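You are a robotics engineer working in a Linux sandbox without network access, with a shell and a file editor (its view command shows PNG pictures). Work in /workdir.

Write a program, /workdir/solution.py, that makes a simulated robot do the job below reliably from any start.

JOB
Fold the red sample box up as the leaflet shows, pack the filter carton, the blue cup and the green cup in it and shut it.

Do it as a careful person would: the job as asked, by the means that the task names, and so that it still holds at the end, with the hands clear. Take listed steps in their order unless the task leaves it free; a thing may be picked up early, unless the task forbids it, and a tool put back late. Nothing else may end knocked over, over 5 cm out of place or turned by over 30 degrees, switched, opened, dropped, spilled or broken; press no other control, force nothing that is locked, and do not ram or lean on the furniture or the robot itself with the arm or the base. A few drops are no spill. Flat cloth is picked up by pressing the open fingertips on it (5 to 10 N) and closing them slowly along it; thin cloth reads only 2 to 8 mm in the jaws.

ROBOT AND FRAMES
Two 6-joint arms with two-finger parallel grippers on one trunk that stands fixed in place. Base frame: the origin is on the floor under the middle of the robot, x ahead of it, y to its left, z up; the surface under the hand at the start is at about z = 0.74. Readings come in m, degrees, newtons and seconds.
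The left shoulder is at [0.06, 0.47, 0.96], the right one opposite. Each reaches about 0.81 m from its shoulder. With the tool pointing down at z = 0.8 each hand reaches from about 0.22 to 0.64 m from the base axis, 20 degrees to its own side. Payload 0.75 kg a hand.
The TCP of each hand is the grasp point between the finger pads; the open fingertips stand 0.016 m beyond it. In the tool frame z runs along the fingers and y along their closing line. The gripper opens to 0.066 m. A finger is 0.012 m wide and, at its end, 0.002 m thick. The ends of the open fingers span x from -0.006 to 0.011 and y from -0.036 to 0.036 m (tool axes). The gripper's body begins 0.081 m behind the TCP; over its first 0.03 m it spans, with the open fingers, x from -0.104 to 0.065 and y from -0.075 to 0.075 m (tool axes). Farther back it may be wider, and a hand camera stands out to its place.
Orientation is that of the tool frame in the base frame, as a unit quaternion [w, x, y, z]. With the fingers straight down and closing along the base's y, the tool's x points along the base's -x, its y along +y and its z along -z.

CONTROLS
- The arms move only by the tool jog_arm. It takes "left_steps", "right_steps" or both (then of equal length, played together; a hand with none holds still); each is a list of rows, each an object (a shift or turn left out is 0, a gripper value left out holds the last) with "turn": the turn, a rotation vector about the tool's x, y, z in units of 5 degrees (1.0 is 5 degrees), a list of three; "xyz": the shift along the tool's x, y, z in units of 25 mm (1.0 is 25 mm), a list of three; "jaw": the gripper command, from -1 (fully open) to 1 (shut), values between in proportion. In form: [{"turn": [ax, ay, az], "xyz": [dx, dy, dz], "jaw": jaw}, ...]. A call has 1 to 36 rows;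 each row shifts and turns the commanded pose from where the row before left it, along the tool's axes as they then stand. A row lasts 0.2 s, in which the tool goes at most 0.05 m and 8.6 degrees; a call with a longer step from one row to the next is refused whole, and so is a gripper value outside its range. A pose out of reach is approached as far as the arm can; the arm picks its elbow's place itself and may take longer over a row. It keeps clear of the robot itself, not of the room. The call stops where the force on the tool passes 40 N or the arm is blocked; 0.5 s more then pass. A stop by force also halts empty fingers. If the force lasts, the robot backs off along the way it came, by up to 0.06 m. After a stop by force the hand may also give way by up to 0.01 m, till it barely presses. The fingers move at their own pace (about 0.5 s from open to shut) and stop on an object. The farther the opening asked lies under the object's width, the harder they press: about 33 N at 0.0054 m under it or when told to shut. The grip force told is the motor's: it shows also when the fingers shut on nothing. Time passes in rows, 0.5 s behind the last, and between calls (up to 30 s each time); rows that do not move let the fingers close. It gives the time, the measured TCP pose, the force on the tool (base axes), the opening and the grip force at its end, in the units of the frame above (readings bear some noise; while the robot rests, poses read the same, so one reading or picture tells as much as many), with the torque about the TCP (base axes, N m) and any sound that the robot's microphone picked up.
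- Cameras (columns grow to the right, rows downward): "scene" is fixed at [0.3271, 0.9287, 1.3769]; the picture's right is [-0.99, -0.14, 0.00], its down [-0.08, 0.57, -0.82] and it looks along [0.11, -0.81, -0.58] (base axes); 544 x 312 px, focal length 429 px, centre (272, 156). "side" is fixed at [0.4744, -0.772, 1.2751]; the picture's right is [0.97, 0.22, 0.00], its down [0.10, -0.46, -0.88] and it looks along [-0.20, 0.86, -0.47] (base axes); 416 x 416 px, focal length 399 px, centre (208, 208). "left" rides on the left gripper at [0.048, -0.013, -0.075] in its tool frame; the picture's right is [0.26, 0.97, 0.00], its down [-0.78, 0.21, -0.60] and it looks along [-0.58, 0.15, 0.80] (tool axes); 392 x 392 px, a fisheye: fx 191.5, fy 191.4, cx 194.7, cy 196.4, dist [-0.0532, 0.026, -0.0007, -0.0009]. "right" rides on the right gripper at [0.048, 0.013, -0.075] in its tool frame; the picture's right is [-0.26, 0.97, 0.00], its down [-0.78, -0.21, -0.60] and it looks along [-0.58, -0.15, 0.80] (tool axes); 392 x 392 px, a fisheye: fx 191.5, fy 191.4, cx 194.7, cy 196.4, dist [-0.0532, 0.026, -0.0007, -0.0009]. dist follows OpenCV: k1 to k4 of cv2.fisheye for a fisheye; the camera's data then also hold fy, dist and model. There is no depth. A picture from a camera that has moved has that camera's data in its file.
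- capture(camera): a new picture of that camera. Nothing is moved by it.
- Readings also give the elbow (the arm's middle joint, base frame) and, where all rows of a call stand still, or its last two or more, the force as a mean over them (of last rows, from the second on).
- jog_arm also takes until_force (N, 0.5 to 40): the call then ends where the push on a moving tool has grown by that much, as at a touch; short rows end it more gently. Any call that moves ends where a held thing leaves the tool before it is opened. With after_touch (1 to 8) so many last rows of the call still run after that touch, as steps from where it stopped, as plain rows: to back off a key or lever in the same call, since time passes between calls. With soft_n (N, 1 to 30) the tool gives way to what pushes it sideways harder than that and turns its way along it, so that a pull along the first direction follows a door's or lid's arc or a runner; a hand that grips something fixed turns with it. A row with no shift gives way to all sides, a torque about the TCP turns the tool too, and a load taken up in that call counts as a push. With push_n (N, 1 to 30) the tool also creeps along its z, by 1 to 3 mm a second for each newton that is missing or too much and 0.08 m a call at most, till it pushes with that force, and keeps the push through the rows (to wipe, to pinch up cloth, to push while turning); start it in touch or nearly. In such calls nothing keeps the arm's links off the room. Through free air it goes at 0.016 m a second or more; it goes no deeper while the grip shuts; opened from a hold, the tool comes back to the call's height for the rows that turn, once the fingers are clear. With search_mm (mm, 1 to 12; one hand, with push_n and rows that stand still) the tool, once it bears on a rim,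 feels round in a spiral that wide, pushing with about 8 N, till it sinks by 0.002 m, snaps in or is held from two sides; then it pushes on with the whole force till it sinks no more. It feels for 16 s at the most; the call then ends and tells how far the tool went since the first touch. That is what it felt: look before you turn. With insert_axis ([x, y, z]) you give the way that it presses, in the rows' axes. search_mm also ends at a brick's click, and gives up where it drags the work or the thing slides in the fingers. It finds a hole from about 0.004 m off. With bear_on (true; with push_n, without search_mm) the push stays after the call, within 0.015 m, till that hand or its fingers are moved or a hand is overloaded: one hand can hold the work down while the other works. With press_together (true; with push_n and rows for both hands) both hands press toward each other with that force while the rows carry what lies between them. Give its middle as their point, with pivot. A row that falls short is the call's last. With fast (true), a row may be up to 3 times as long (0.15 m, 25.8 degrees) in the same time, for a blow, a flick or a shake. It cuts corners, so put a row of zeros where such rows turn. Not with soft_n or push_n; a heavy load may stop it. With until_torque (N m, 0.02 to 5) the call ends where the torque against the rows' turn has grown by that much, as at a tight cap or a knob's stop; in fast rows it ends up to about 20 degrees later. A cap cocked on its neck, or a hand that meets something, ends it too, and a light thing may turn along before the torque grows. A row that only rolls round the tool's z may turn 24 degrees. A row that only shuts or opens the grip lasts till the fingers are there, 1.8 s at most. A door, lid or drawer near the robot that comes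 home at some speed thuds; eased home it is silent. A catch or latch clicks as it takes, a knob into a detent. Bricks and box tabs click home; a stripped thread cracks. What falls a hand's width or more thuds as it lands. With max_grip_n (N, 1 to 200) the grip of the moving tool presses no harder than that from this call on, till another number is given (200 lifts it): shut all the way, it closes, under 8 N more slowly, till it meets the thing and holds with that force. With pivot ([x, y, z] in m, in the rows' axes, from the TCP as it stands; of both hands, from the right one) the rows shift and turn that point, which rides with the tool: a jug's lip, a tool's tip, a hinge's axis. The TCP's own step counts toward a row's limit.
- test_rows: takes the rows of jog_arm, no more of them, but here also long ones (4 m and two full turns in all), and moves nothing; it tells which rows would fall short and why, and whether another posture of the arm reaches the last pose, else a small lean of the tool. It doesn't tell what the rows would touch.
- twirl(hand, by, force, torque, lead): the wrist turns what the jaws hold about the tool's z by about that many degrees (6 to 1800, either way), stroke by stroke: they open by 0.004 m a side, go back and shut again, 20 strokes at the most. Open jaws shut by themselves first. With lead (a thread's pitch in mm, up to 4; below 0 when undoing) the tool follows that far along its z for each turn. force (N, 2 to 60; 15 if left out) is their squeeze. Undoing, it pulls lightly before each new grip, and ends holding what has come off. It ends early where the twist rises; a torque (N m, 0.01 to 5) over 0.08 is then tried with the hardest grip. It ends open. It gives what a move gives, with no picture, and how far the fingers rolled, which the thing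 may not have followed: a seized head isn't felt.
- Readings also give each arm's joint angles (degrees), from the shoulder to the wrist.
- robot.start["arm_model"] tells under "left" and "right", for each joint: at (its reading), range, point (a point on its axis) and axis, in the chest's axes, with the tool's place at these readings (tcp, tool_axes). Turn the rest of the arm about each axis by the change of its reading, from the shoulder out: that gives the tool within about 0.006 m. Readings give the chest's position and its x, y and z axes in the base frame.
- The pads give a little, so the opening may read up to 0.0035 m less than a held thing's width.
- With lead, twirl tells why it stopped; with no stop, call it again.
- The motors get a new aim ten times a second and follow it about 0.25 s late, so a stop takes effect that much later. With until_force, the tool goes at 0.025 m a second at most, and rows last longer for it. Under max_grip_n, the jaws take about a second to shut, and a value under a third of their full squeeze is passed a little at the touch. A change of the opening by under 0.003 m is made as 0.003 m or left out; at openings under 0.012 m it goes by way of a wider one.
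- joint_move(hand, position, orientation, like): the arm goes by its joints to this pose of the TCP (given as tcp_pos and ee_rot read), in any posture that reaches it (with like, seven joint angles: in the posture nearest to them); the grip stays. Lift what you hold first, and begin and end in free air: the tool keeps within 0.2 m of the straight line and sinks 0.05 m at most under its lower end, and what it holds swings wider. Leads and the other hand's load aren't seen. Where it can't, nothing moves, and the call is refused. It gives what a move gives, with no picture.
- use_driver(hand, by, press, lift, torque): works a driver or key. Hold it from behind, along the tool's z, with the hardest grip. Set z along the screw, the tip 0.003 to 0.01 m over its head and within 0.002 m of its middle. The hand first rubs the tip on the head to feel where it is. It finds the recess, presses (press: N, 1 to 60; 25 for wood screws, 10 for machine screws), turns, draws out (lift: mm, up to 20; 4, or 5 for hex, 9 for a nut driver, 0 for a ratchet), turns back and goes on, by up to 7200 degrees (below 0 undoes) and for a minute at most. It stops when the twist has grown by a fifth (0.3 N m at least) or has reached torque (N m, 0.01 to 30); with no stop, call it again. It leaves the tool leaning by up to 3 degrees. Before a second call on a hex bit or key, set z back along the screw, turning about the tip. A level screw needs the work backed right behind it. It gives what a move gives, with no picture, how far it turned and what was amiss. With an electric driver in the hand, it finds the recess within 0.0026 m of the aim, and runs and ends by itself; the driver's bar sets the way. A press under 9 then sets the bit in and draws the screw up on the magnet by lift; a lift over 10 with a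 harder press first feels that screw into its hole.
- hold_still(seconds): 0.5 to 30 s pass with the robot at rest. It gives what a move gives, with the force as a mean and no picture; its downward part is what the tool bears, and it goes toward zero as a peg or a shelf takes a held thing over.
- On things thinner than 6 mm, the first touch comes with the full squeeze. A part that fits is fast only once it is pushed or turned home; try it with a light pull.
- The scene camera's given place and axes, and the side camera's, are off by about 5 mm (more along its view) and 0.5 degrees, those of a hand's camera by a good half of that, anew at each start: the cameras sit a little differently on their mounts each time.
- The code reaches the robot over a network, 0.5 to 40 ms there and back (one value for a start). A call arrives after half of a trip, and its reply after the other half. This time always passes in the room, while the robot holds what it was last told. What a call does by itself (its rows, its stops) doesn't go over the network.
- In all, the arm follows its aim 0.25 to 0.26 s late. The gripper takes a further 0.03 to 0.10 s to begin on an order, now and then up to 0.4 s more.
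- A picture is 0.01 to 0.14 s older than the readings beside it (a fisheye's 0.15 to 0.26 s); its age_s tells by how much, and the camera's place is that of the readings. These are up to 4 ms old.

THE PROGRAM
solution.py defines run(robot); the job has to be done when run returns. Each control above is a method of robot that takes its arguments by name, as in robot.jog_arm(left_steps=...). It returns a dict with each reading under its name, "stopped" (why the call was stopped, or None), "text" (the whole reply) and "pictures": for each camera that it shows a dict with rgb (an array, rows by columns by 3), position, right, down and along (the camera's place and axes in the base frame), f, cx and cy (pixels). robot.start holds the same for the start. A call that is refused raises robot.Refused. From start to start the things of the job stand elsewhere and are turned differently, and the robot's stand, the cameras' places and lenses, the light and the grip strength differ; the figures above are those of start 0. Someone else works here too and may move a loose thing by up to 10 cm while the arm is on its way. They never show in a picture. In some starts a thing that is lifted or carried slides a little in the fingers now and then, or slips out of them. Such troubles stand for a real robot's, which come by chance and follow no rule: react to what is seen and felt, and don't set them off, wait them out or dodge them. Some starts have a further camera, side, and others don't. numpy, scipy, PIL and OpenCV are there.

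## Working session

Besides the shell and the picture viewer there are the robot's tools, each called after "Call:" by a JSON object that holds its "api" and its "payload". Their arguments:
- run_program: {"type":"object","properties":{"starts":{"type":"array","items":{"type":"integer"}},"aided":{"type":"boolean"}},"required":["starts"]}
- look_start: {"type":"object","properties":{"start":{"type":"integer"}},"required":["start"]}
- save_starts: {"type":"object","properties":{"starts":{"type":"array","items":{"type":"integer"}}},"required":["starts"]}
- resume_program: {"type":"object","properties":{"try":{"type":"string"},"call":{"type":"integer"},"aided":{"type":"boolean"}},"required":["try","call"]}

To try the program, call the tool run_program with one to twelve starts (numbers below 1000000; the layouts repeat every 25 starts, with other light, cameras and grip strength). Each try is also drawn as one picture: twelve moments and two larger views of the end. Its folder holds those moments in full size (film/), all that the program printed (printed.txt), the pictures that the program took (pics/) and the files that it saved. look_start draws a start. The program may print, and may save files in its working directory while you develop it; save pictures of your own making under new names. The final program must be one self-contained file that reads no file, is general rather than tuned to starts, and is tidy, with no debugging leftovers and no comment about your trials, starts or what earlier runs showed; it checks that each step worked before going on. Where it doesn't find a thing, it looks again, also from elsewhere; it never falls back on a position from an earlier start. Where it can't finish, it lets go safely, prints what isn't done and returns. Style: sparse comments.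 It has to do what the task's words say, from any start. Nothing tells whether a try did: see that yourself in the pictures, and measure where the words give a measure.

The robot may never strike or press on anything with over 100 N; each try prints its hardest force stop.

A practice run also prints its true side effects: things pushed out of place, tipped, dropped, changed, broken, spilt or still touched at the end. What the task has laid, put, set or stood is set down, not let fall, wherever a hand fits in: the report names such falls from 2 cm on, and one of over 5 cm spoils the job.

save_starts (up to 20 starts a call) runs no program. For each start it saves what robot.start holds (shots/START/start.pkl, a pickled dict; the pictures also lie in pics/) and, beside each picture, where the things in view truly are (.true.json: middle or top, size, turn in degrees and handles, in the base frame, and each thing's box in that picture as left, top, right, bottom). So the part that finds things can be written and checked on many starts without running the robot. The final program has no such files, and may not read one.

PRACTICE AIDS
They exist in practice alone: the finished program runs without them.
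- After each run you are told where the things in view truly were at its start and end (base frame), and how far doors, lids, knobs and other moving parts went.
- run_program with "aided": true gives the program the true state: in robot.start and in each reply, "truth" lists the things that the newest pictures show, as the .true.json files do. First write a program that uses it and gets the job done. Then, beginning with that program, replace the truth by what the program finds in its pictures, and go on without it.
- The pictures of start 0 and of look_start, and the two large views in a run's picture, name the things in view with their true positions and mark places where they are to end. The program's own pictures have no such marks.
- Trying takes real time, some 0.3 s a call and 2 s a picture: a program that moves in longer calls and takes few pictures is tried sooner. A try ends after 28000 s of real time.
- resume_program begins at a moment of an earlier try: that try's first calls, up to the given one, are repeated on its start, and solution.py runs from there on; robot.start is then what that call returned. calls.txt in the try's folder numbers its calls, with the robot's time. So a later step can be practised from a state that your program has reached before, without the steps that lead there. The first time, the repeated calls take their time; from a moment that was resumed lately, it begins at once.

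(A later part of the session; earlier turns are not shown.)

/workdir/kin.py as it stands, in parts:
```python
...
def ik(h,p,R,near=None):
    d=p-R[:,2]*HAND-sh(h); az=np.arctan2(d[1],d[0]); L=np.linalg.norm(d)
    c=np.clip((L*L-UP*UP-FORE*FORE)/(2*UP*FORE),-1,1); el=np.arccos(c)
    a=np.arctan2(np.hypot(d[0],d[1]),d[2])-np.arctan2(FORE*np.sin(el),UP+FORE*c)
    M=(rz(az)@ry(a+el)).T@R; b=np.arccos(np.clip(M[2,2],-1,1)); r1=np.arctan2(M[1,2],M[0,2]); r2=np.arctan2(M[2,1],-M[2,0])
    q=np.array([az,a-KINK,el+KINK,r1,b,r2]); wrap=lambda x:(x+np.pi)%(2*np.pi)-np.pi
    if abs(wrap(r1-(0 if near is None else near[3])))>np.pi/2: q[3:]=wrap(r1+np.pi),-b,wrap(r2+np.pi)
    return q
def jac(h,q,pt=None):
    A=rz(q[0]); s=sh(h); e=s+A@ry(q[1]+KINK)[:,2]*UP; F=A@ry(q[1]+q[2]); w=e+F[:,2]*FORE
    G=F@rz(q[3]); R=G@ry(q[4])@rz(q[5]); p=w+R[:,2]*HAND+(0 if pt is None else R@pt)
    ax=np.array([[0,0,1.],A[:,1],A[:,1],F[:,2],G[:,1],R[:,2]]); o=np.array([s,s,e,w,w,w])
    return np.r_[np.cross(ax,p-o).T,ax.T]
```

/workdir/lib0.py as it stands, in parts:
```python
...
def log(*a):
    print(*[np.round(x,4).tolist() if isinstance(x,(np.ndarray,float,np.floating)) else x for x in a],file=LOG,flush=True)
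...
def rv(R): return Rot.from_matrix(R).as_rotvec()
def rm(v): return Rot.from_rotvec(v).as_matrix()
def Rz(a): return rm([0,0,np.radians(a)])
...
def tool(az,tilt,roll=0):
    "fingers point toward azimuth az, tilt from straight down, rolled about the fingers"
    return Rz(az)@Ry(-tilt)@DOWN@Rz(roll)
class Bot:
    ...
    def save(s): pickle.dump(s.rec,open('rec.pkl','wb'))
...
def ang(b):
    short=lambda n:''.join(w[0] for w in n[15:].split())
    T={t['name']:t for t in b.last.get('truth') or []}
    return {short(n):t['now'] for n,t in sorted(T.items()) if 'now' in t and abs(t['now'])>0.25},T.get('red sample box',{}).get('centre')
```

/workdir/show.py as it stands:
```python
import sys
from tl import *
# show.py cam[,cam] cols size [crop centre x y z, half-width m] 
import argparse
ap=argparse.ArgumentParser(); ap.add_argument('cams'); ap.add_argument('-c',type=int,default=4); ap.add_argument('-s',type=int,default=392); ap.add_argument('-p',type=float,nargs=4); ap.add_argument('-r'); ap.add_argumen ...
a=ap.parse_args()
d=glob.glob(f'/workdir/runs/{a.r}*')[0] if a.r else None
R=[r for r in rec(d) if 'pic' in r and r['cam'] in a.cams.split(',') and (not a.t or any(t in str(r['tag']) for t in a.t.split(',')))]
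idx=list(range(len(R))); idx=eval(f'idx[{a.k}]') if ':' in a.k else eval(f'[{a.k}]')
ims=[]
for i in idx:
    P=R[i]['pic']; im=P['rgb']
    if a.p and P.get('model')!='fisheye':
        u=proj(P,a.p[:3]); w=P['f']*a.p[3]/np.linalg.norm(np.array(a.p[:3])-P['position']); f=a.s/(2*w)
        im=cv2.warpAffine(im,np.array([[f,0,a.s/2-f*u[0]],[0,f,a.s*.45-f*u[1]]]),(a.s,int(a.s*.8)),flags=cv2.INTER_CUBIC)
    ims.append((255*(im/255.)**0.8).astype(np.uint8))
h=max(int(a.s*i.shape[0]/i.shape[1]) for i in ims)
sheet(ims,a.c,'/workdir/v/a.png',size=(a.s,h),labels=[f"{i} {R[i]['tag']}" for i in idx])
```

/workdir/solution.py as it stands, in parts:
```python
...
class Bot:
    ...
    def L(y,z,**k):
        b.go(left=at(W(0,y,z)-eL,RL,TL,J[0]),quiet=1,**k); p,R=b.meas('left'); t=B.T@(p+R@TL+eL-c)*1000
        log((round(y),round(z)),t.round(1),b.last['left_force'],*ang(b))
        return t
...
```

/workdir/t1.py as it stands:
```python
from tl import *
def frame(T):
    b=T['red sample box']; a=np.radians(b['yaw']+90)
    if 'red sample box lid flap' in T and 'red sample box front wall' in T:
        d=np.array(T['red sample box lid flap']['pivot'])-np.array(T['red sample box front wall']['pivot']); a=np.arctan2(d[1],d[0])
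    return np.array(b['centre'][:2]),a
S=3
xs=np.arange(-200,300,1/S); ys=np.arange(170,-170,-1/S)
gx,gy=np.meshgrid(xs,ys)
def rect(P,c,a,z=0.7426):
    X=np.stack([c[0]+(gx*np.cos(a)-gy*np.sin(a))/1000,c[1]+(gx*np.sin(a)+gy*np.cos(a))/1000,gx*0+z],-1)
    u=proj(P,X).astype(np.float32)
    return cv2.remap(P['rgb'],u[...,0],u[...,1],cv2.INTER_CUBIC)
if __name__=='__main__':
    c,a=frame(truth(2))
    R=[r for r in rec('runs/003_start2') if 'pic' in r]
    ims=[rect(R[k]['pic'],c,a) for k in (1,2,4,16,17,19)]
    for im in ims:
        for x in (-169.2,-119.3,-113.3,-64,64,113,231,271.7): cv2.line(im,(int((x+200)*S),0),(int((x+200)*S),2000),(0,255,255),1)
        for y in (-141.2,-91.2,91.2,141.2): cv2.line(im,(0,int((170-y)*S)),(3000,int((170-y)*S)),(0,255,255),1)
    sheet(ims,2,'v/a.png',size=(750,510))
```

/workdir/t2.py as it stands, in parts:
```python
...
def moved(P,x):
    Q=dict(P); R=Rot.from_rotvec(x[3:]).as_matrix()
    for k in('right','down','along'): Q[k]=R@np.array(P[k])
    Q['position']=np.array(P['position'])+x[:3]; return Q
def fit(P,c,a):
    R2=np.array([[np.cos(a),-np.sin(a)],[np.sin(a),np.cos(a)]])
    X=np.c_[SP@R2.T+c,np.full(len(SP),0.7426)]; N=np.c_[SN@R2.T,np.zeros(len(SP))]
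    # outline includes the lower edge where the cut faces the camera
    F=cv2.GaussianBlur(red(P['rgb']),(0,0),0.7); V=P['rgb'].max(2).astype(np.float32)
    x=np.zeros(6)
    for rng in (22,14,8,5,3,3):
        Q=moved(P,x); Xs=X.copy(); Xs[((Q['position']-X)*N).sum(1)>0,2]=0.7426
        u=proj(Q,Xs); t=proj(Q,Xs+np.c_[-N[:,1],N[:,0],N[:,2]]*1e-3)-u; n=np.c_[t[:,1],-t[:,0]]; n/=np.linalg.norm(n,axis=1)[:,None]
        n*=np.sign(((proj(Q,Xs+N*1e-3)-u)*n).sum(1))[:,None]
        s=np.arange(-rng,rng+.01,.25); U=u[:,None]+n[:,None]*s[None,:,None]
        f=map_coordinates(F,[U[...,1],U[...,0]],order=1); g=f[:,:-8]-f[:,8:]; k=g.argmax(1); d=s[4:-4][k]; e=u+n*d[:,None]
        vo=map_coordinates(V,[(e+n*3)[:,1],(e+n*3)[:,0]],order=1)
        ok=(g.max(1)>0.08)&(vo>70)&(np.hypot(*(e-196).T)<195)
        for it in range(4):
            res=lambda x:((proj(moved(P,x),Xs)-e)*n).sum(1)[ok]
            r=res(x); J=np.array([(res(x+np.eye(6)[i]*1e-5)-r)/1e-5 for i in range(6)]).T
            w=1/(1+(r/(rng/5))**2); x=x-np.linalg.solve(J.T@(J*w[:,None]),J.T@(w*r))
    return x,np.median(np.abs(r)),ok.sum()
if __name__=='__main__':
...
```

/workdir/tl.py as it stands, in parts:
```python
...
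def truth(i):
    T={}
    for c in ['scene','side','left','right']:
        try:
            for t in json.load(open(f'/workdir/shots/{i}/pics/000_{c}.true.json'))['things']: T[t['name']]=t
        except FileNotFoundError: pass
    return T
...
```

```bash
cd /workdir
python3 - <<'EOF'
s=open('/workdir/t2.py').read()
a=s.index('half=');b=s.index('poly=')
s=s[:a]+"half=[(-165.5,0),(-165.5,32),(-169.2,33),(-169.2,66),(-165.5,67),(-165.5,86),(-119.3,89),(-119,94.5),(-119,130),(-100,139.3),(-61,139.3),(-61,141.2),(61,141.2),(61,139.3),(96,139.3),(116,130),(116,94.5),(120.5,87),(122,94),(127,102),(143,117),(164,128.5),(207,128.5),(222,89),(231,89),(231,83),(271.7,72),(271.7,0)]\n"+s[b:]
s=s.replace("return x,np.median(np.abs(r)),ok.sum()","fit.last=(Xs[ok],e[ok],n[ok],w)\n    return x,np.median(np.abs(r)),ok.sum()")
open('/workdir/t2.py','w').write(s)
EOF
cat > t4.py <<'EOF'
from t2 import *; from kin import *
from scipy.optimize import least_squares
np.set_printoptions(suppress=True,linewidth=200,precision=1)
q2R=lambda q:Rot.from_quat([q[1],q[2],q[3],q[0]]).as_matrix()
c,a=frame(truth(2)); R=[r for r in rec('runs/003_start2') if 'pic' in r]
def grav(h,q):
    J=lambda pt:jac(h,q,np.array(pt))
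    A=rz(q[0]); u=A[:,0]; s=sh(h); e=s+A@ry(q[1]+KINK)[:,2]*UP; F=A@ry(q[1]+q[2]); w=e+F[:,2]*FORE; p,Rt=fk(h,q)
    G=F@rz(q[3]); ax=[np.array([0,0,1.]),A[:,1],A[:,1],F[:,2],G[:,1],Rt[:,2]]; o=[s,s,e,w,w,w]
    M=[(0.8,(s+e)/2+0*u,1),(0.75,(e+w)/2,2),(0.75,w+Rt@[-0.01,0,0.09],5)]
    return np.array([sum(np.cross(x-o[j],[0,0,-9.8*m])@ax[j] for m,x,k in M if j<=k) for j in range(6)])
for h in ('left','right'):
    D=[]
    for r in R:
        if r['cam']!=h: continue
        x,m,n=fit(r['pic'],c,a); Q=moved(r['pic'],x); P=r['pic']
        p=np.array(r['last'][h+'_tcp_pos']);Rt=q2R(r['last'][h+'_ee_rot']); q=ik(h,p,Rt)
        Rc=np.array([P['right'],P['down'],P['along']]).T
        D.append(dict(q=q,pc=Q['position'],Rc=np.array([Q['right'],Q['down'],Q['along']]).T,mp=Rt.T@(P['position']-p),mR=Rt.T@Rc,g=grav(h,q),m=m,tau=jac(h,q).T@np.r_[r['last'][h+'_force'],r['last'][h+'_moment']]))
    def res(x,mode):
        o=[]
        for d in D:
            dq=x[:6].copy()
            if 'g' in mode: dq=dq+x[18:24]*d['g']
            if 'b' in mode: dq=dq+x[24:30]*np.tanh(d['g']/0.05)
            if 'f' in mode: dq=dq+x[30:36]*d['tau']
            p,Rt=fk(h,d['q']+dq)
            if 'B' in mode:
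                Rb=Rot.from_rotvec(x[15:18]).as_matrix(); p=Rb@(p-sh(h))+sh(h)+x[12:15]; Rt=Rb@Rt
            elif 't' in mode: p=p+x[12:15]
            pc=p+Rt@(d['mp']+x[6:9]); Rc=Rt@Rot.from_rotvec(x[9:12]).as_matrix()@d['mR']
            o.append(np.r_[(pc-d['pc'])*1000,np.degrees(Rot.from_matrix(Rc@d['Rc'].T).as_rotvec())*3])
        return np.r_[np.ravel(o),x[:6]/0.05,x[6:9]/0.003,x[9:12]/0.006,x[12:15]/0.02,x[15:18]/0.02,x[18:]/0.02]
    for mode in ('','t','B','g','gb','tg','tgf','Bgbf'):
        s=least_squares(res,np.zeros(36),args=(mode,),loss='soft_l1'); r=s.fun[:6*len(D)].reshape(-1,6); x=s.x
        print(h,mode.ljust(4),'rms',np.sqrt((r**2).mean(0)),'dq',np.degrees(x[:6]),'mount',x[6:9]*1000,np.degrees(x[9:12]),'base',x[12:15]*1000,*(['g',np.degrees(x[18:24])] if 'g' in mode else []),*(['b',np.degrees(x[24:30])] if 'b' in mode else []))
EOF
python3 t4.py
```

```text
left      rms [2.8 1.4 1.3 0.9 0.7 0.9] dq [ 0.3 -1.3  1.  -1.5 -0.2  3. ] mount [0.7 0.8 6.8] [ 0.2 -0.1  0. ] base [0. 0. 0.]
left t    rms [2.  1.3 1.2 1.2 0.6 0.7] dq [ 0.6 -1.2 -0.6 -1.5  1.   3.1] mount [0.1 1.  0.1] [0.2 0.1 0. ] base [ -3.8  -0.1 -12.8]
left B    rms [1.5 1.2 1.  1.1 0.5 0.6] dq [ 0.6 -1.1 -0.7 -0.6  0.1  3.1] mount [0.5 0.7 1.3] [0.1 0.1 0. ] base [-7.2 -0.4 -4.7]
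left g    rms [2.6 1.4 1.4 0.7 0.7 0.9] dq [ 0.3 -0.6 -0.4 -1.6 -0.5  3. ] mount [0.5 0.7 6.9] [ 0.2 -0.2  0. ] base [0. 0. 0.] g [-0.  -0.1  0.5  1.3  1.4  0.1]
left gb   rms [2.7 1.3 1.4 0.8 0.7 0.8] dq [ 0.3 -0.6 -0.3 -1.6 -0.7  3. ] mount [0.2 0.7 7.2] [ 0.1 -0.2  0. ] base [ 0. -0. -0.] g [ 0.  -0.1  0.4  0.4  1.1  0. ] b [-0.  -0.1 -0.   0.2  0.4 -0. ]
left tg   rms [1.9 1.3 1.2 1.  0.5 0.7] dq [ 0.7 -0.8 -1.9 -1.6  0.8  3.3] mount [0.  0.9 0.1] [0.2 0.  0. ] base [ -4.7  -1.1 -12.8] g [ 0.  -0.1  0.4  1.2  1.2  0.1]
left tgf  rms [1.8 1.3 1.2 0.9 0.5 0.7] dq [ 0.7 -0.6 -1.9 -1.6  0.5  3.3] mount [0.4 0.6 0.2] [0.2 0.1 0. ] base [ -3.9  -1.1 -11.4] g [-0.  -0.1  0.5  1.   1.   0. ]
left Bgbf rms [1.3 1.2 0.9 1.1 0.5 0.6] dq [ 0.7  0.  -2.9 -0.6 -0.5  3.2] mount [0.5 0.5 0.5] [0.  0.1 0. ] base [-7.1 -0.8 -4.6] g [ 0.  -0.1  0.8  0.8  0.3  0. ] b [ 0.   0.  -0.3  0.   0.5  0.1]
right      rms [2.6 1.6 1.7 0.8 0.5 1. ] dq [-1.6 -1.   1.3  4.1 -0.4 -4.2] mount [1.6 0.  1.2] [-0.  -0.5 -0. ] base [0. 0. 0.]
right t    rms [1.9 1.7 1.6 1.1 0.5 0.8] dq [-1.3 -0.9  0.2  4.   0.3 -3.8] mount [ 0.7  0.  -2.7] [ 0.  -0.2 -0. ] base [ 0.1 -3.9 -8.1]
right B    rms [1.6 1.7 1.4 1.1 0.5 0.8] dq [-1.2 -0.5 -0.   3.4 -0.2 -3.8] mount [ 0.7  0.2 -1.6] [ 0.1 -0.2 -0. ] base [-2.8 -3.9 -2.3]
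right g    rms [2.2 1.6 1.5 0.9 0.5 1. ] dq [-1.6  0.9 -1.8  4.1 -0.6 -4.2] mount [ 1.5  0.1 -0.3] [-0.  -0.5 -0. ] base [0. 0. 0.] g [ 0.  -0.2  1.   0.3  0.6 -0.3]
right gb   rms [2.2 1.6 1.5 0.9 0.6 0.8] dq [-1.6  0.8 -1.7  4.1 -0.4 -4.2] mount [ 1.5  0.2 -0.2] [-0.  -0.5 -0. ] base [ 0. -0.  0.] g [-0.  -0.2  1.   0.5  0.7 -0. ] b [ 0.   0.1 -0.2  0.  -0.2 -0.6]
right tg   rms [1.7 1.7 1.4 1.2 0.5 0.8] dq [-1.3  0.4 -2.   4.   0.2 -3.8] mount [ 0.7  0.2 -4.1] [ 0.  -0.3 -0. ] base [ 0.3 -3.4 -8.5] g [ 0.  -0.2  0.7 -0.1  0.2 -0.3]
right tgf  rms [1.6 1.8 1.4 1.1 0.4 0.7] dq [-1.4  0.9 -2.   4.1  0.2 -4. ] mount [ 0.7  0.2 -3.5] [ 0.  -0.3 -0. ] base [-0.9 -3.5 -6.9] g [ 0.  -0.2  0.7 -0.1  0.1 -0.3]
right Bgbf rms [1.3 1.7 1.  1.3 0.4 0.6] dq [-1.3  1.1 -2.6  3.4 -0.4 -3.9] mount [ 0.9  0.4 -2.9] [ 0.1 -0.2 -0. ] base [-3.1 -3.4 -1.3] g [ 0.  -0.2  0.9  0.2 -0.2 -0. ] b [ 0.   0.2 -0.3 -0.1 -0.  -0.4]
```

```bash
cd /workdir
cat > lib1.py <<'EOF'
BAND=np.radians([0.15,0.8,0.42,0,0.22,0]); GIVE=np.radians([0.7,0.2,0.2,0.3,0.05,0.3])
class Hand:
    def __init__(s,h,r):
        s.h=h; s.read(r); s.cmd=(s.p,s.R); s.aim=(s.p.copy(),s.R); s.qa=s.q; s.dir=np.zeros(6); s.mid=np.zeros(6); s.F=np.zeros(3); s.pt=np.zeros(3); s.jaw=-1; s.err=np.zeros(3); s.run=np.zeros(6)
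    def read(s,r):
        s.p=np.array(r[s.h+'_tcp_pos']); s.R=q2R(r[s.h+'_ee_rot']); s.q=ik(s.h,s.p,s.R)
    def tip(s): return s.p+s.R@s.pt+s.err
    def row(s,p,R,F,jaw):
        q=ik(s.h,p,R); d=q-s.qa; s.qa=q; s.dir=np.clip(s.dir+d/np.radians(0.08),-1,1)
        s.run=np.where(s.run*d>=0,s.run+d,d)
        J=jac(s.h,q); dq=BAND*s.dir-s.mid+GIVE*(jac(s.h,q,s.pt)[:3].T@F); v=J@dq
        pc,Rc=p+v[:3],rm(v[3:])@R; p0,R0=s.cmd; s.cmd=(pc,Rc); s.aim=(p,R); s.F=F
        return {'xyz':(R0.T@(pc-p0)/0.025).tolist(),'turn':(np.degrees(rv(R0.T@Rc))/5).tolist(),'jaw':float(jaw)}
    def learn(s):
        e=s.q-ik(s.h,*s.cmd); ok=(np.abs(s.run)>np.radians(0.5))&(BAND>0)
        s.mid=np.where(ok,s.mid+0.7*(np.clip(e+BAND*s.dir,-.02,.02)-s.mid),s.mid)
class Bot2(Bot):
    def __init__(s,robot):
        s.r=robot; s.last=robot.start; s.H={h:Hand(h,robot.start) for h in('left','right')}; s.rec=[]; s.cmd={}; s.calls=0
    def pic(s,c,tag=''):
        s.calls+=1; return Bot.pic(s,c,tag)
    def mv(s,step=0.025,free=False,hold=0,tag=None,**T):
        "T[h]=list of (tip pos,R,F) or one"
        rows={}; T={h:(w if isinstance(w,list) else [w]) for h,w in T.items()}
        for k in range(len(next(iter(T.values())))):
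            n=1; A={}
            for h,w in T.items():
                a=s.H[h]; p0,R0=a.aim; p0=p0+R0@a.pt+a.err; p,R=np.array(w[k][0]),w[k][1]; F=np.array(w[k][2] if len(w[k])>2 else [0,0,0.],float)
                A[h]=(p0,R0,a.F,p,rv(R0.T@R),F); n=max(n,int(np.ceil(np.linalg.norm(p-p0)/step)),int(np.ceil(np.degrees(np.linalg.norm(A[h][4]))/5)),int(np.linalg.norm(F-a.F)/5))
            for h,(p0,R0,F0,p,w,F) in A.items():
                a=s.H[h]
                for t in np.arange(1,n+1)/n:
                    R=R0@rm(w*t); rows.setdefault(h,[]).append(a.row(p0+(p-p0)*t-R@a.pt-a.err,R,F0+(F-F0)*t,a.jaw))
        rows={h:v+[{}]*hold for h,v in rows.items()}; n=len(next(iter(rows.values())))
        for i in range(0,n,36):
            s.calls+=1; r=s.r.jog_arm(**{h+'_steps':v[i:i+36] for h,v in rows.items()})
            if r['stopped']: log('STOP',r['stopped']); break
        s.last=r
        for a in s.H.values(): a.read(r)
        for h in T:
            a=s.H[h]
            if r['stopped']: a.cmd=a.aim=(a.p,a.R); a.qa=a.q; a.F=np.zeros(3)
            elif free: a.learn()
            if tag is not None:
                p,R=a.aim; log(tag,h[0],'aim',s.box(p+R@a.pt+a.err),'is',s.box(a.tip()),'F',r[h+'_force'],'w',round(r[h+'_gripper_width']*1000,1),*ang(s),r.get('sound',''))
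        return r
    def box(s,p): return (s.B.T@(p-s.c)*1000).round(1)
    def W(s,x,y,z): return s.c+s.B@np.array([x,y,z])/1000
    def look(s):
        T={t['name']:t for t in s.last['truth']}
        if 'red sample box' in T: s.c=np.r_[T['red sample box']['centre'][:2],0.74]; s.B=Rz(T['red sample box']['yaw']+90)
    def mark(s,name):
        import base64
        log('MARK',name,s.calls)
        open(f'state_{name}.txt','w').write(base64.b64encode(pickle.dumps(({h:a.__dict__ for h,a in s.H.items()},s.c,s.B,s.calls))).decode())
    def load(s,txt):
        import base64
        H,s.c,s.B,s.calls=pickle.loads(base64.b64decode(txt))
        for h in H: s.H[h].__dict__.update(H[h])
EOF
cat > e6.py <<'EOF'
def run(robot):
    b=Bot2(robot); b.look(); L,R=b.H['left'],b.H['right']; W=b.W
    L.err=np.array([0,-3,1])/1000; R.err=np.array([4,-8,0])/1000
    RR=tool(60,25,0); R.pt=np.array([0.010,0,0.016]); R.jaw=1; L.pt=np.array([0.004,0.034,0.016]); RL=tool(-85,20,-90)
    b.mv(right=(W(0,-40,80),RR),left=(W(0,155,80),RL),free=1,tag='')
    b.mv(right=(W(0,-40,30),RR),left=(W(0,155,30),RL),free=1,tag='')
    b.mv(right=(W(0,-40,10),RR),left=(W(0,152,10),RL),free=1,tag='',step=.01)
    b.mv(right=[(W(0,-40,2),RR),(W(0,-40,2),RR,[0,0,-15])],tag='hold',step=.004); b.look()
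    b.mv(left=(W(0,150,-3),RL),tag='touch',step=.004); z0=b.box(L.tip())[2]
    b.mv(left=(W(0,150,z0),RL),tag='ease')
    b.mv(left=(W(0,141,z0),RL),tag='slide',step=.003)
    F=lambda th,a,p:b.B@(np.array([0,-np.cos(th),-np.sin(th)])*a+np.array([0,-np.sin(th),np.cos(th)])*p)
    b.mv(left=(W(0,141,z0),RL,F(0,8,0)),tag='push'); x0,y0,_=b.box(L.tip()); b.mark('push')
    for d in (3,6,10,15,20,30,45):
        th=np.radians(d); b.mv(left=(W(x0,y0-50+50*np.cos(th),z0+50*np.sin(th)),RL,F(th,8,min(2,d/5))),tag=d,step=.004)
    b.pic('left')
    b.mv(left=(W(x0,y0-50+50*np.cos(th),z0+50*np.sin(th)),RL),tag='unload')
    b.mv(left=(W(0,165,40),RL),tag='off',step=.01); b.pic('left'); b.mark('lifted')
    b.save()
EOF
mk() { cat lib0.py kin.py lib1.py "$@" > solution.py; }; mk e6.py
```

```text
(no output)
```

Call:
{"api": "run_program", "payload": {"starts": [2], "aided": true}}

```text
start 2: the program ran to its end; ended at 20 s after 19 calls; force stops 0; side effects: sample box is still touched; picture: runs/010_start2/film.png
truly, at the start (base frame, m): red sample box middle [0.388, -0.023, 0.741], turned -85.0 degrees; filter carton middle [0.5, 0.246, 0.755], turned 0.0 degrees; red sample box inside top [0.39, -0.023, 0.743], turned -85.0 degrees; blue cup middle [0.348, -0.228, 0.756], turned -110.0 degrees; green cup middle [0.498, -0.216, 0.754], turned 70.0 degrees; red sample box right side middle [0.399, -0.139, 0.741], turned to 0.0 degrees (shut 90.0, open 0.0); red sample box left side middle [0.378, 0.093, 0.741], turned to 0.0 degrees (shut 90.0, open 0.0); red sample box right back ear middle [0.486, -0.131, 0.741], turned to 0.0 degrees (shut 90.0, open 0.0); red sample box left front ear middle [0.289, 0.085, 0.741], turned to -0.0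 degrees (shut 90.0, open 0.0); red sample box right front ear middle [0.309, -0.146, 0.741], turned to -0.0 degrees (shut 90.0, open 0.0); red sample box front wall middle [0.3, -0.031, 0.741], turned to -0.0 degrees (shut 90.0, open 0.0); red sample box left back ear middle [0.466, 0.1, 0.741], turned to 0.0 degrees (shut 90.0, open 0.0); red sample box wall top middle [0.272, -0.033, 0.741], turned to -0.0 degrees (shut 90.0, open 0.0); red sample box right lid wing middle [0.572, -0.112, 0.741], turned to 0.0 degrees (shut 90.0, open 0.0); red sample box inner wall middle [0.245, -0.035, 0.741], turned to -0.0 degrees (shut 90.0, open 0.0); red sample box back wall middle [0.477, -0.015, 0.741], turned to -0.0 degrees (shut 90.0, open 0.0)
truly, at the end (base frame, m): red sample box middle [0.389, -0.023, 0.741], turned -85.0 degrees; filter carton middle [0.5, 0.246, 0.755], turned 0.0 degrees; red sample box inside top [0.39, -0.023, 0.743], turned -85.0 degrees; blue cup middle [0.348, -0.228, 0.756], turned -110.0 degrees; green cup middle [0.498, -0.216, 0.754], turned 70.0 degrees; red sample box left side middle [0.379, 0.093, 0.741], turned to 0.0 degrees (shut 90.0, open 0.0); red sample box right side middle [0.399, -0.139, 0.741], turned to 0.1 degrees (shut 90.0, open 0.0); red sample box back wall middle [0.477, -0.015, 0.741], turned to 0.1 degrees (shut 90.0, open 0.0); red sample box front wall middle [0.3, -0.031, 0.741], turned to 0.0 degrees (shut 90.0, open 0.0); red sample box left back ear middle [0.467, 0.1, 0.742], turned to 0.0 degrees (shut 90.0, open 0.0); red sample box right back ear middle [0.487, -0.131, 0.742], turned to 0.1 degrees (shut 90.0, open 0.0); red sample box left front ear middle [0.289, 0.085, 0.742], turned to -0.0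 degrees (shut 90.0, open 0.0); red sample box right front ear middle [0.309, -0.146, 0.742], turned to 0.0 degrees (shut 90.0, open 0.0); red sample box wall top middle [0.272, -0.033, 0.742], turned to -0.0 degrees (shut 90.0, open 0.0); red sample box inner wall middle [0.245, -0.035, 0.742], turned to -0.0 degrees (shut 90.0, open 0.0); red sample box lid middle [0.56, -0.008, 0.742], turned to -0.0 degrees (shut 90.0, open 0.0)
truly, parts that move: red sample box right side turns from 90 (shut) to 0 (open) degrees: 0 at the start, 0 to 0.1 on the way, 0.1 at the end; red sample box left side turns from 90 (shut) to 0 (open) degrees: 0 at the start, 0 to 12.1 on the way, 0 at the end; red sample box right back ear turns from 90 (shut) to 0 (open) degrees: 0 at the start, 0 to 0.1 on the way, 0.1 at the end; red sample box left front ear turns from 90 (shut) to 0 (open) degrees: -0 at the start, -0 to -0 on the way, -0 at the end; red sample box right front ear turns from 90 (shut) to 0 (open) degrees: -0 at the start, -0 to -0 on the way, 0 at the end; red sample box front wall turns from 90 (shut) to 0 (open) degrees: -0 at the start, -0 to -0 on the way, 0 at the end; red sample box left back ear turns from 90 (shut) to 0 (open) degrees: 0 at the start, 0 to 0 on the way, 0 at the end; red sample box wall top turns from 90 (shut) to 0 (open) degrees: -0 at the start, -0 to -0 on the way, -0 at the end
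```

```bash
cd /workdir; ./L
```

```text
 r aim [-0.0, -40.0, 80.0] is [-0.3, -41.7, 77.3] F [-7.0, -8.6, 3.4] w 0.0 {} [0.388, -0.023, 0.741] 
 l aim [0.0, 155.0, 80.0] is [-0.7, 156.7, 78.6] F [1.8, -1.7, 4.7] w 65.9 {} [0.388, -0.023, 0.741] 
 r aim [-0.0, -40.0, 30.0] is [0.6, -41.0, 29.7] F [0.8, 2.4, 4.7] w 0.0 {} [0.388, -0.023, 0.741] 
 l aim [0.0, 155.0, 30.0] is [0.6, 155.6, 29.3] F [0.4, -1.4, 4.6] w 65.9 {} [0.388, -0.023, 0.741] 
 r aim [-0.0, -40.0, 10.0] is [-0.5, -42.9, 6.0] F [-3.9, -4.0, 4.1] w 0.0 {} [0.388, -0.023, 0.741] 
 l aim [-0.0, 152.0, 10.0] is [-0.7, 149.4, 11.0] F [-3.4, 4.2, 3.8] w 65.9 {} [0.388, -0.023, 0.741] 
hold r aim [-0.0, -40.0, 2.0] is [1.9, -42.0, 0.7] F [-2.9, -2.5, 20.6] w 0.0 {} [0.389, -0.023, 0.741] 
touch l aim [0.0, 150.0, -3.0] is [-1.6, 148.9, -0.1] F [-13.3, 13.5, 13.9] w 65.9 {} [0.389, -0.023, 0.741] 
ease l aim [0.0, 150.0, -0.1] is [-2.1, 147.4, 0.6] F [-1.5, 0.7, -6.9] w 65.9 {} [0.389, -0.023, 0.741] 
slide l aim [0.0, 141.0, -0.1] is [-1.6, 144.0, 0.1] F [-12.9, 15.6, 11.6] w 65.9 {} [0.389, -0.023, 0.741] 
push l aim [0.0, 141.0, -0.1] is [-1.3, 140.9, 0.2] F [-10.2, 15.7, 4.2] w 65.9 {} [0.389, -0.023, 0.741] 
MARK push 8
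3 l aim [-1.3, 140.8, 2.5] is [-1.4, 140.8, 1.4] F [11.7, -4.0, -9.1] w 65.9 {'ls': 1.5} [0.389, -0.023, 0.741] 
6 l aim [-1.3, 140.6, 5.1] is [-1.5, 140.9, 3.2] F [5.1, 2.3, -9.5] w 65.9 {'ls': 3.7} [0.389, -0.023, 0.741] 
10 l aim [-1.3, 140.1, 8.6] is [-1.2, 140.3, 6.3] F [5.1, 2.6, -10.8] w 65.9 {'ls': 7.5} [0.389, -0.023, 0.741] 
15 l aim [-1.3, 139.2, 12.8] is [-1.2, 139.6, 10.1] F [2.0, 6.0, -11.0] w 65.9 {'ls': 12.1} [0.389, -0.023, 0.741] 
20 l aim [-1.3, 137.9, 17.0] is [-13.3, 122.7, 20.6] F [-0.8, -0.8, -7.6] w 65.9 {} [0.389, -0.023, 0.741] 
30 l aim [-1.3, 134.2, 24.9] is [-12.9, 121.7, 25.0] F [0.3, -0.4, -8.4] w 65.9 {} [0.389, -0.023, 0.741] 
45 l aim [-1.3, 126.3, 35.3] is [-11.7, 116.0, 35.4] F [-1.3, 2.2, -6.8] w 65.9 {} [0.389, -0.023, 0.741] 
unload l aim [-1.3, 126.3, 35.3] is [-2.4, 122.2, 36.8] F [6.0, -5.6, -7.3] w 65.9 {} [0.389, -0.023, 0.741] 
off l aim [0.0, 165.0, 40.0] is [-1.6, 163.1, 39.4] F [10.0, -8.7, -5.5] w 65.9 {} [0.389, -0.023, 0.741] 
MARK lifted 19
```

```bash
cd /workdir
cat > mk.sh <<'EOF'
#!/bin/bash
cd /workdir; cat lib0.py kin.py lib1.py > solution.py
if [ -n "$2" ]; then echo "STATE='$(cat runs/$2*/state_$3.txt)'" >> solution.py; grep "MARK $3 " runs/$2*/log.txt; fi
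cat $1 >> solution.py
EOF
chmod +x mk.sh
cat > e6.py <<'EOF'
def run(robot):
    b=Bot2(robot); b.load(STATE); L,R=b.H['left'],b.H['right']; W=b.W
    RR=tool(60,25,0); RL=tool(-85,20,-90); x0,y0,z0=b.box(L.tip())
    F=lambda th,a,p:b.B@(np.array([0,-np.cos(th),-np.sin(th)])*a+np.array([0,-np.sin(th),np.cos(th)])*p)
    hp=R.tip()
    b.mv(left=(W(x0,y0,z0),RL,F(0,17,0)),right=(hp,RR,b.B@[0,8,-20]),tag='push')
    for d in (6,12,16,20,25,30,37,45):
        th=np.radians(d); b.mv(left=(W(x0,y0-50+50*np.cos(th),z0+50*np.sin(th)),RL,F(th,17,min(5,d/3))),tag=d,step=.004)
    b.pic('left')
    b.mv(left=(W(x0,y0-50+50*np.cos(th),z0+50*np.sin(th)),RL),right=(hp,RR,b.B@[0,0,-15]),tag='unload')
    b.mv(left=(W(0,165,40),RL),tag='off',step=.01); b.pic('left'); b.mark('lifted')
    b.save()
EOF
./mk.sh e6.py 010 push
```

```text
MARK push 8
```

Call:
{"api": "resume_program", "payload": {"try": "010_start2", "call": 8, "aided": true}}

```text
start 2: the program ran to its end; ended at 21 s after 13 calls; force stops 0; side effects: sample box is still touched; picture: runs/011_start2/film.png
truly, at the start (base frame, m): red sample box middle [0.388, -0.023, 0.741], turned -85.0 degrees; filter carton middle [0.5, 0.246, 0.755], turned 0.0 degrees; red sample box inside top [0.39, -0.023, 0.743], turned -85.0 degrees; blue cup middle [0.348, -0.228, 0.756], turned -110.0 degrees; green cup middle [0.498, -0.216, 0.754], turned 70.0 degrees; red sample box right side middle [0.399, -0.139, 0.741], turned to 0.0 degrees (shut 90.0, open 0.0); red sample box left side middle [0.378, 0.093, 0.741], turned to 0.0 degrees (shut 90.0, open 0.0); red sample box right back ear middle [0.486, -0.131, 0.741], turned to 0.0 degrees (shut 90.0, open 0.0); red sample box left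 front ear middle [0.289, 0.085, 0.741], turned to -0.0 degrees (shut 90.0, open 0.0); red sample box right front ear middle [0.309, -0.146, 0.741], turned to -0.0 degrees (shut 90.0, open 0.0); red sample box front wall middle [0.3, -0.031, 0.741], turned to -0.0 degrees (shut 90.0, open 0.0); red sample box left back ear middle [0.466, 0.1, 0.741], turned to 0.0 degrees (shut 90.0, open 0.0); red sample box wall top middle [0.272, -0.033, 0.741], turned to -0.0 degrees (shut 90.0, open 0.0); red sample box right lid wing middle [0.572, -0.112, 0.741], turned to 0.0 degrees (shut 90.0, open 0.0); red sample box inner wall middle [0.245, -0.035, 0.741], turned to -0.0 degrees (shut 90.0, open 0.0); red sample box back wall middle [0.477, -0.015, 0.741], turned to -0.0 degrees (shut 90.0, open 0.0)
truly, at the end (base frame, m): red sample box middle [0.389, -0.023, 0.741], turned -85.0 degrees; filter carton middle [0.5, 0.246, 0.755], turned 0.0 degrees; red sample box inside top [0.391, -0.023, 0.743], turned -85.0 degrees; blue cup middle [0.348, -0.228, 0.756], turned -110.0 degrees; green cup middle [0.498, -0.216, 0.754], turned 70.0 degrees; red sample box left side middle [0.379, 0.091, 0.751], turned to 22.0 degrees (shut 90.0, open 0.0); red sample box right side middle [0.399, -0.139, 0.741], turned to 0.1 degrees (shut 90.0, open 0.0); red sample box back wall middle [0.477, -0.015, 0.741], turned to 0.1 degrees (shut 90.0, open 0.0); red sample box front wall middle [0.3, -0.031, 0.742], turned to 0.0 degrees (shut 90.0, open 0.0); red sample box left back ear middle [0.467, 0.098, 0.751], turned to 0.1 degrees (shut 90.0, open 0.0); red sample box left front ear middle [0.289, 0.083, 0.751], turned to -0.0 degrees (shut 90.0, open 0.0); red sample box right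 back ear middle [0.487, -0.131, 0.742], turned to 0.1 degrees (shut 90.0, open 0.0); red sample box right front ear middle [0.309, -0.146, 0.742], turned to 0.0 degrees (shut 90.0, open 0.0); red sample box wall top middle [0.273, -0.033, 0.742], turned to -0.0 degrees (shut 90.0, open 0.0); red sample box inner wall middle [0.245, -0.035, 0.742], turned to -0.0 degrees (shut 90.0, open 0.0); red sample box lid middle [0.561, -0.008, 0.742], turned to -0.0 degrees (shut 90.0, open 0.0)
truly, parts that move: red sample box right side turns from 90 (shut) to 0 (open) degrees: 0 at the start, 0 to 0.1 on the way, 0.1 at the end; red sample box left side turns from 90 (shut) to 0 (open) degrees: 0 at the start, 0 to 51.4 on the way, 22 at the end; red sample box right back ear turns from 90 (shut) to 0 (open) degrees: 0 at the start, 0 to 0.1 on the way, 0.1 at the end; red sample box left front ear turns from 90 (shut) to 0 (open) degrees: -0 at the start, -0 to -0 on the way, -0 at the end; red sample box right front ear turns from 90 (shut) to 0 (open) degrees: -0 at the start, -0 to -0 on the way, 0 at the end; red sample box front wall turns from 90 (shut) to 0 (open) degrees: -0 at the start, -0 to -0 on the way, 0 at the end; red sample box left back ear turns from 90 (shut) to 0 (open) degrees: 0 at the start, 0 to 0.1 on the way, 0.1 at the end; red sample box wall top turns from 90 (shut) to 0 (open) degrees: -0 at the start, -0 to -0 on the way, -0 at the end
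```

```bash
cd /workdir; ./L
```

```text
push l aim [-1.3, 140.9, 0.2] is [-1.4, 140.8, 0.1] F [2.8, 11.6, -5.0] w 65.9 {} [0.389, -0.023, 0.741] 
push r aim [0.9, -42.1, 0.7] is [1.1, -42.2, 0.8] F [-3.9, -9.7, 24.7] w 0.0 {} [0.389, -0.023, 0.741] 
6 l aim [-1.3, 140.6, 5.4] is [-1.4, 140.9, 2.8] F [0.7, 13.1, -9.0] w 65.9 {'ls': 3.5} [0.389, -0.023, 0.741] 
12 l aim [-1.3, 139.8, 10.6] is [-1.1, 139.8, 8.4] F [5.5, 10.0, -9.7] w 66.2 {'ls': 10.2} [0.389, -0.023, 0.741] 
16 l aim [-1.3, 139.0, 14.0] is [-0.9, 138.8, 12.3] F [2.0, 12.4, -9.8] w 66.2 {'ls': 14.7} [0.389, -0.023, 0.741] 
20 l aim [-1.3, 137.9, 17.3] is [-0.8, 138.3, 14.8] F [-0.9, 14.2, -7.8] w 66.2 {'ls': 18.1} [0.389, -0.023, 0.741] 
25 l aim [-1.3, 136.2, 21.3] is [-0.5, 136.2, 20.9] F [-1.7, 14.2, -6.6] w 65.9 {'ls': 25.5} [0.389, -0.023, 0.741] 
30 l aim [-1.3, 134.2, 25.2] is [-0.6, 133.3, 25.5] F [-1.0, 14.5, -4.3] w 65.9 {'ls': 31.9} [0.389, -0.023, 0.741] 
37 l aim [-1.3, 130.8, 30.3] is [-0.7, 128.9, 31.7] F [-1.1, 13.3, -2.9] w 65.9 {'ls': 41.0} [0.389, -0.023, 0.741] 
45 l aim [-1.3, 126.3, 35.6] is [-0.6, 122.6, 37.9] F [2.0, 9.9, -2.3] w 65.9 {'ls': 51.4} [0.389, -0.023, 0.741] 
unload l aim [-1.3, 126.3, 35.6] is [-1.5, 122.3, 38.4] F [2.8, -2.0, -6.7] w 65.9 {'ls': 22.0} [0.389, -0.023, 0.741] 
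unload r aim [0.9, -42.1, 0.7] is [1.2, -42.3, 0.8] F [-4.2, -2.8, 21.1] w 0.0 {'ls': 22.0} [0.389, -0.023, 0.741] 
off l aim [0.0, 165.0, 40.0] is [-0.5, 163.5, 39.9] F [10.2, -9.2, -4.8] w 65.9 {'ls': 22.0} [0.389, -0.023, 0.741] 
MARK lifted 21
```

```bash
cd /workdir
cat > e6.py <<'EOF'
def run(robot):
    b=Bot2(robot); b.load(STATE); L,R=b.H['left'],b.H['right']; W=b.W
    RL=tool(-85,45,-90)
    def P(d,r=40,off=2.5):
        t=np.radians(d); return W(0,91.2+r*np.cos(t)+off*np.sin(t),1.5+r*np.sin(t)-off*np.cos(t))
    b.mv(left=[(W(0,160,30),RL),(W(0,155,8),RL),(W(0,135,8),RL)],tag='under',step=.01)
    prev=20
    for top in (70,90,105,120,135):
        b.mv(left=[(P(d),RL) for d in np.linspace(prev,top,8)],tag=top,step=.01); b.pic('left',top)
        prev=top-50
        b.mv(left=[(P(d),RL) for d in np.linspace(top,prev,5)],tag='back',step=.01)
        if top in(90,135):
            b.calls+=1; b.last=robot.hold_still(seconds=15); log('wait',ang(b))
    b.mv(left=(W(0,165,60),RL),tag='off',step=.01); b.pic('left'); b.pic('scene'); b.pic('right'); b.mark('side')
    b.save()
EOF
./mk.sh e6.py 011 lifted
```

```text
MARK lifted 21
```

Call:
{"api": "resume_program", "payload": {"try": "011_start2", "call": 21, "aided": true}}

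```text
start 2: the program ran to its end; ended at 76 s after 22 calls; force stops 0; side effects: sample box is still touched; picture: runs/012_start2/film.png
truly, at the start (base frame, m): red sample box middle [0.388, -0.023, 0.741], turned -85.0 degrees; filter carton middle [0.5, 0.246, 0.755], turned 0.0 degrees; red sample box inside top [0.39, -0.023, 0.743], turned -85.0 degrees; blue cup middle [0.348, -0.228, 0.756], turned -110.0 degrees; green cup middle [0.498, -0.216, 0.754], turned 70.0 degrees; red sample box right side middle [0.399, -0.139, 0.741], turned to 0.0 degrees (shut 90.0, open 0.0); red sample box left side middle [0.378, 0.093, 0.741], turned to 0.0 degrees (shut 90.0, open 0.0); red sample box right back ear middle [0.486, -0.131, 0.741], turned to 0.0 degrees (shut 90.0, open 0.0); red sample box left front ear middle [0.289, 0.085, 0.741], turned to -0.0 degrees (shut 90.0, open 0.0); red sample box right front ear middle [0.309, -0.146, 0.741], turned to -0.0 degrees (shut 90.0, open 0.0); red sample box front wall middle [0.3, -0.031, 0.741], turned to -0.0 degrees (shut 90.0, open 0.0); red sample box left back ear middle [0.466, 0.1, 0.741], turned to 0.0 degrees (shut 90.0, open 0.0); red sample box wall top middle [0.272, -0.033, 0.741], turned to -0.0 degrees (shut 90.0, open 0.0); red sample box right lid wing middle [0.572, -0.112, 0.741], turned to 0.0 degrees (shut 90.0, open 0.0); red sample box inner wall middle [0.245, -0.035, 0.741], turned to -0.0 degrees (shut 90.0, open 0.0); red sample box back wall middle [0.477, -0.015, 0.741], turned to -0.0 degrees (shut 90.0, open 0.0)
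truly, at the end (base frame, m): red sample box middle [0.39, -0.023, 0.741], turned -85.0 degrees; filter carton middle [0.5, 0.246, 0.755], turned 0.0 degrees; red sample box inside top [0.392, -0.023, 0.743], turned -85.0 degrees; blue cup middle [0.348, -0.228, 0.756], turned -110.0 degrees; green cup middle [0.498, -0.216, 0.754], turned 70.0 degrees; red sample box right side middle [0.4, -0.139, 0.742], turned to 0.1 degrees (shut 90.0, open 0.0); red sample box left side middle [0.381, 0.079, 0.764], turned to 65.3 degrees (shut 90.0, open 0.0); red sample box back wall middle [0.478, -0.015, 0.741], turned to 0.1 degrees (shut 90.0, open 0.0); red sample box front wall middle [0.301, -0.03, 0.741], turned to 0.0 degrees (shut 90.0, open 0.0); red sample box right back ear middle [0.487, -0.131, 0.742], turned to 0.1 degrees (shut 90.0, open 0.0); red sample box left back ear middle [0.469, 0.086, 0.764], turned to 0.0 degrees (shut 90.0, open 0.0); red sample box right front ear middle [0.31, -0.146, 0.742], turned to 0.0 degrees (shut 90.0, open 0.0); red sample box wall top middle [0.274, -0.032, 0.742], turned to -0.0 degrees (shut 90.0, open 0.0); red sample box left front ear middle [0.292, 0.071, 0.764], turned to -0.0 degrees (shut 90.0, open 0.0); red sample box inner wall middle [0.246, -0.035, 0.742], turned to -0.0 degrees (shut 90.0, open 0.0); red sample box lid middle [0.562, -0.008, 0.742], turned to -0.1 degrees (shut 90.0, open 0.0)
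truly, parts that move: red sample box right side turns from 90 (shut) to 0 (open) degrees: 0 at the start, 0 to 0.1 on the way, 0.1 at the end; red sample box left side turns from 90 (shut) to 0 (open) degrees: 0 at the start, 0 to 130.3 on the way, 65.3 at the end; red sample box right back ear turns from 90 (shut) to 0 (open) degrees: 0 at the start, 0 to 0.1 on the way, 0.1 at the end; red sample box left front ear turns from 90 (shut) to 0 (open) degrees: -0 at the start, -0 to -0 on the way, -0 at the end; red sample box right front ear turns from 90 (shut) to 0 (open) degrees: -0 at the start, -0 to -0 on the way, 0 at the end; red sample box front wall turns from 90 (shut) to 0 (open) degrees: -0 at the start, -0 to -0 on the way, 0 at the end; red sample box left back ear turns from 90 (shut) to 0 (open) degrees: 0 at the start, 0 to 0.1 on the way, 0 at the end; red sample box wall top turns from 90 (shut) to 0 (open) degrees: -0 at the start, -0 to -0 on the way, -0 at the end
```

```bash
cd /workdir; ./L; python3 show.py left,scene,right -c 4 -s 380 -p 0.38 0.05 0.77 0.16
```

```text
under l aim [0.0, 135.0, 8.0] is [-4.1, 132.2, 8.5] F [-7.5, 5.3, 5.1] w 65.9 {'ls': 22.0} [0.389, -0.023, 0.741] 
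70 l aim [-0.0, 107.2, 38.2] is [-0.1, 110.4, 33.3] F [-3.8, 5.2, -6.8] w 65.9 {'ls': 61.5} [0.389, -0.023, 0.741] 
back l aim [0.0, 129.6, 12.8] is [-1.6, 128.5, 11.6] F [0.6, -1.5, 3.6] w 65.9 {'ls': 28.8} [0.389, -0.023, 0.741] 
90 l aim [-0.0, 93.7, 41.5] is [-1.2, 97.1, 38.2] F [-8.9, 10.3, 4.1] w 65.9 {'ls': 82.9} [0.389, -0.023, 0.741] 
back l aim [-0.0, 123.4, 25.3] is [-1.0, 122.5, 25.4] F [1.2, -1.6, 3.7] w 65.9 {'ls': 41.9} [0.389, -0.023, 0.741] 
wait ({'ls': 40.1}, [0.39, -0.023, 0.741])
105 l aim [0.0, 83.3, 40.8] is [2.4, 86.6, 38.7] F [-7.6, 11.4, 3.6] w 65.9 {'ls': 98.6} [0.39, -0.023, 0.741] 
back l aim [0.0, 116.2, 32.8] is [-2.5, 116.0, 30.0] F [6.8, -5.3, -4.6] w 65.9 {'ls': 52.9} [0.39, -0.023, 0.741] 
120 l aim [-0.0, 73.4, 37.4] is [3.7, 76.9, 36.2] F [-8.0, 9.9, 5.1] w 65.9 {'ls': 112.7} [0.39, -0.023, 0.741] 
back l aim [-0.0, 107.2, 38.2] is [0.4, 107.1, 36.2] F [9.3, -7.5, -9.0] w 65.9 {'ls': 68.4} [0.39, -0.023, 0.741] 
135 l aim [0.0, 64.7, 31.6] is [4.2, 67.0, 30.2] F [-6.8, 9.8, 6.6] w 65.9 {'ls': 130.2} [0.39, -0.023, 0.741] 
back l aim [0.0, 97.2, 41.1] is [0.3, 96.6, 39.0] F [9.4, -8.4, -8.4] w 65.9 {'ls': 84.1} [0.39, -0.023, 0.741] 
wait ({'ls': 83.5}, [0.39, -0.023, 0.741])
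off l aim [0.0, 165.0, 60.0] is [0.2, 162.9, 59.7] F [8.6, -6.4, -7.5] w 65.9 {'ls': 65.3} [0.39, -0.023, 0.741] 
MARK side 43
```

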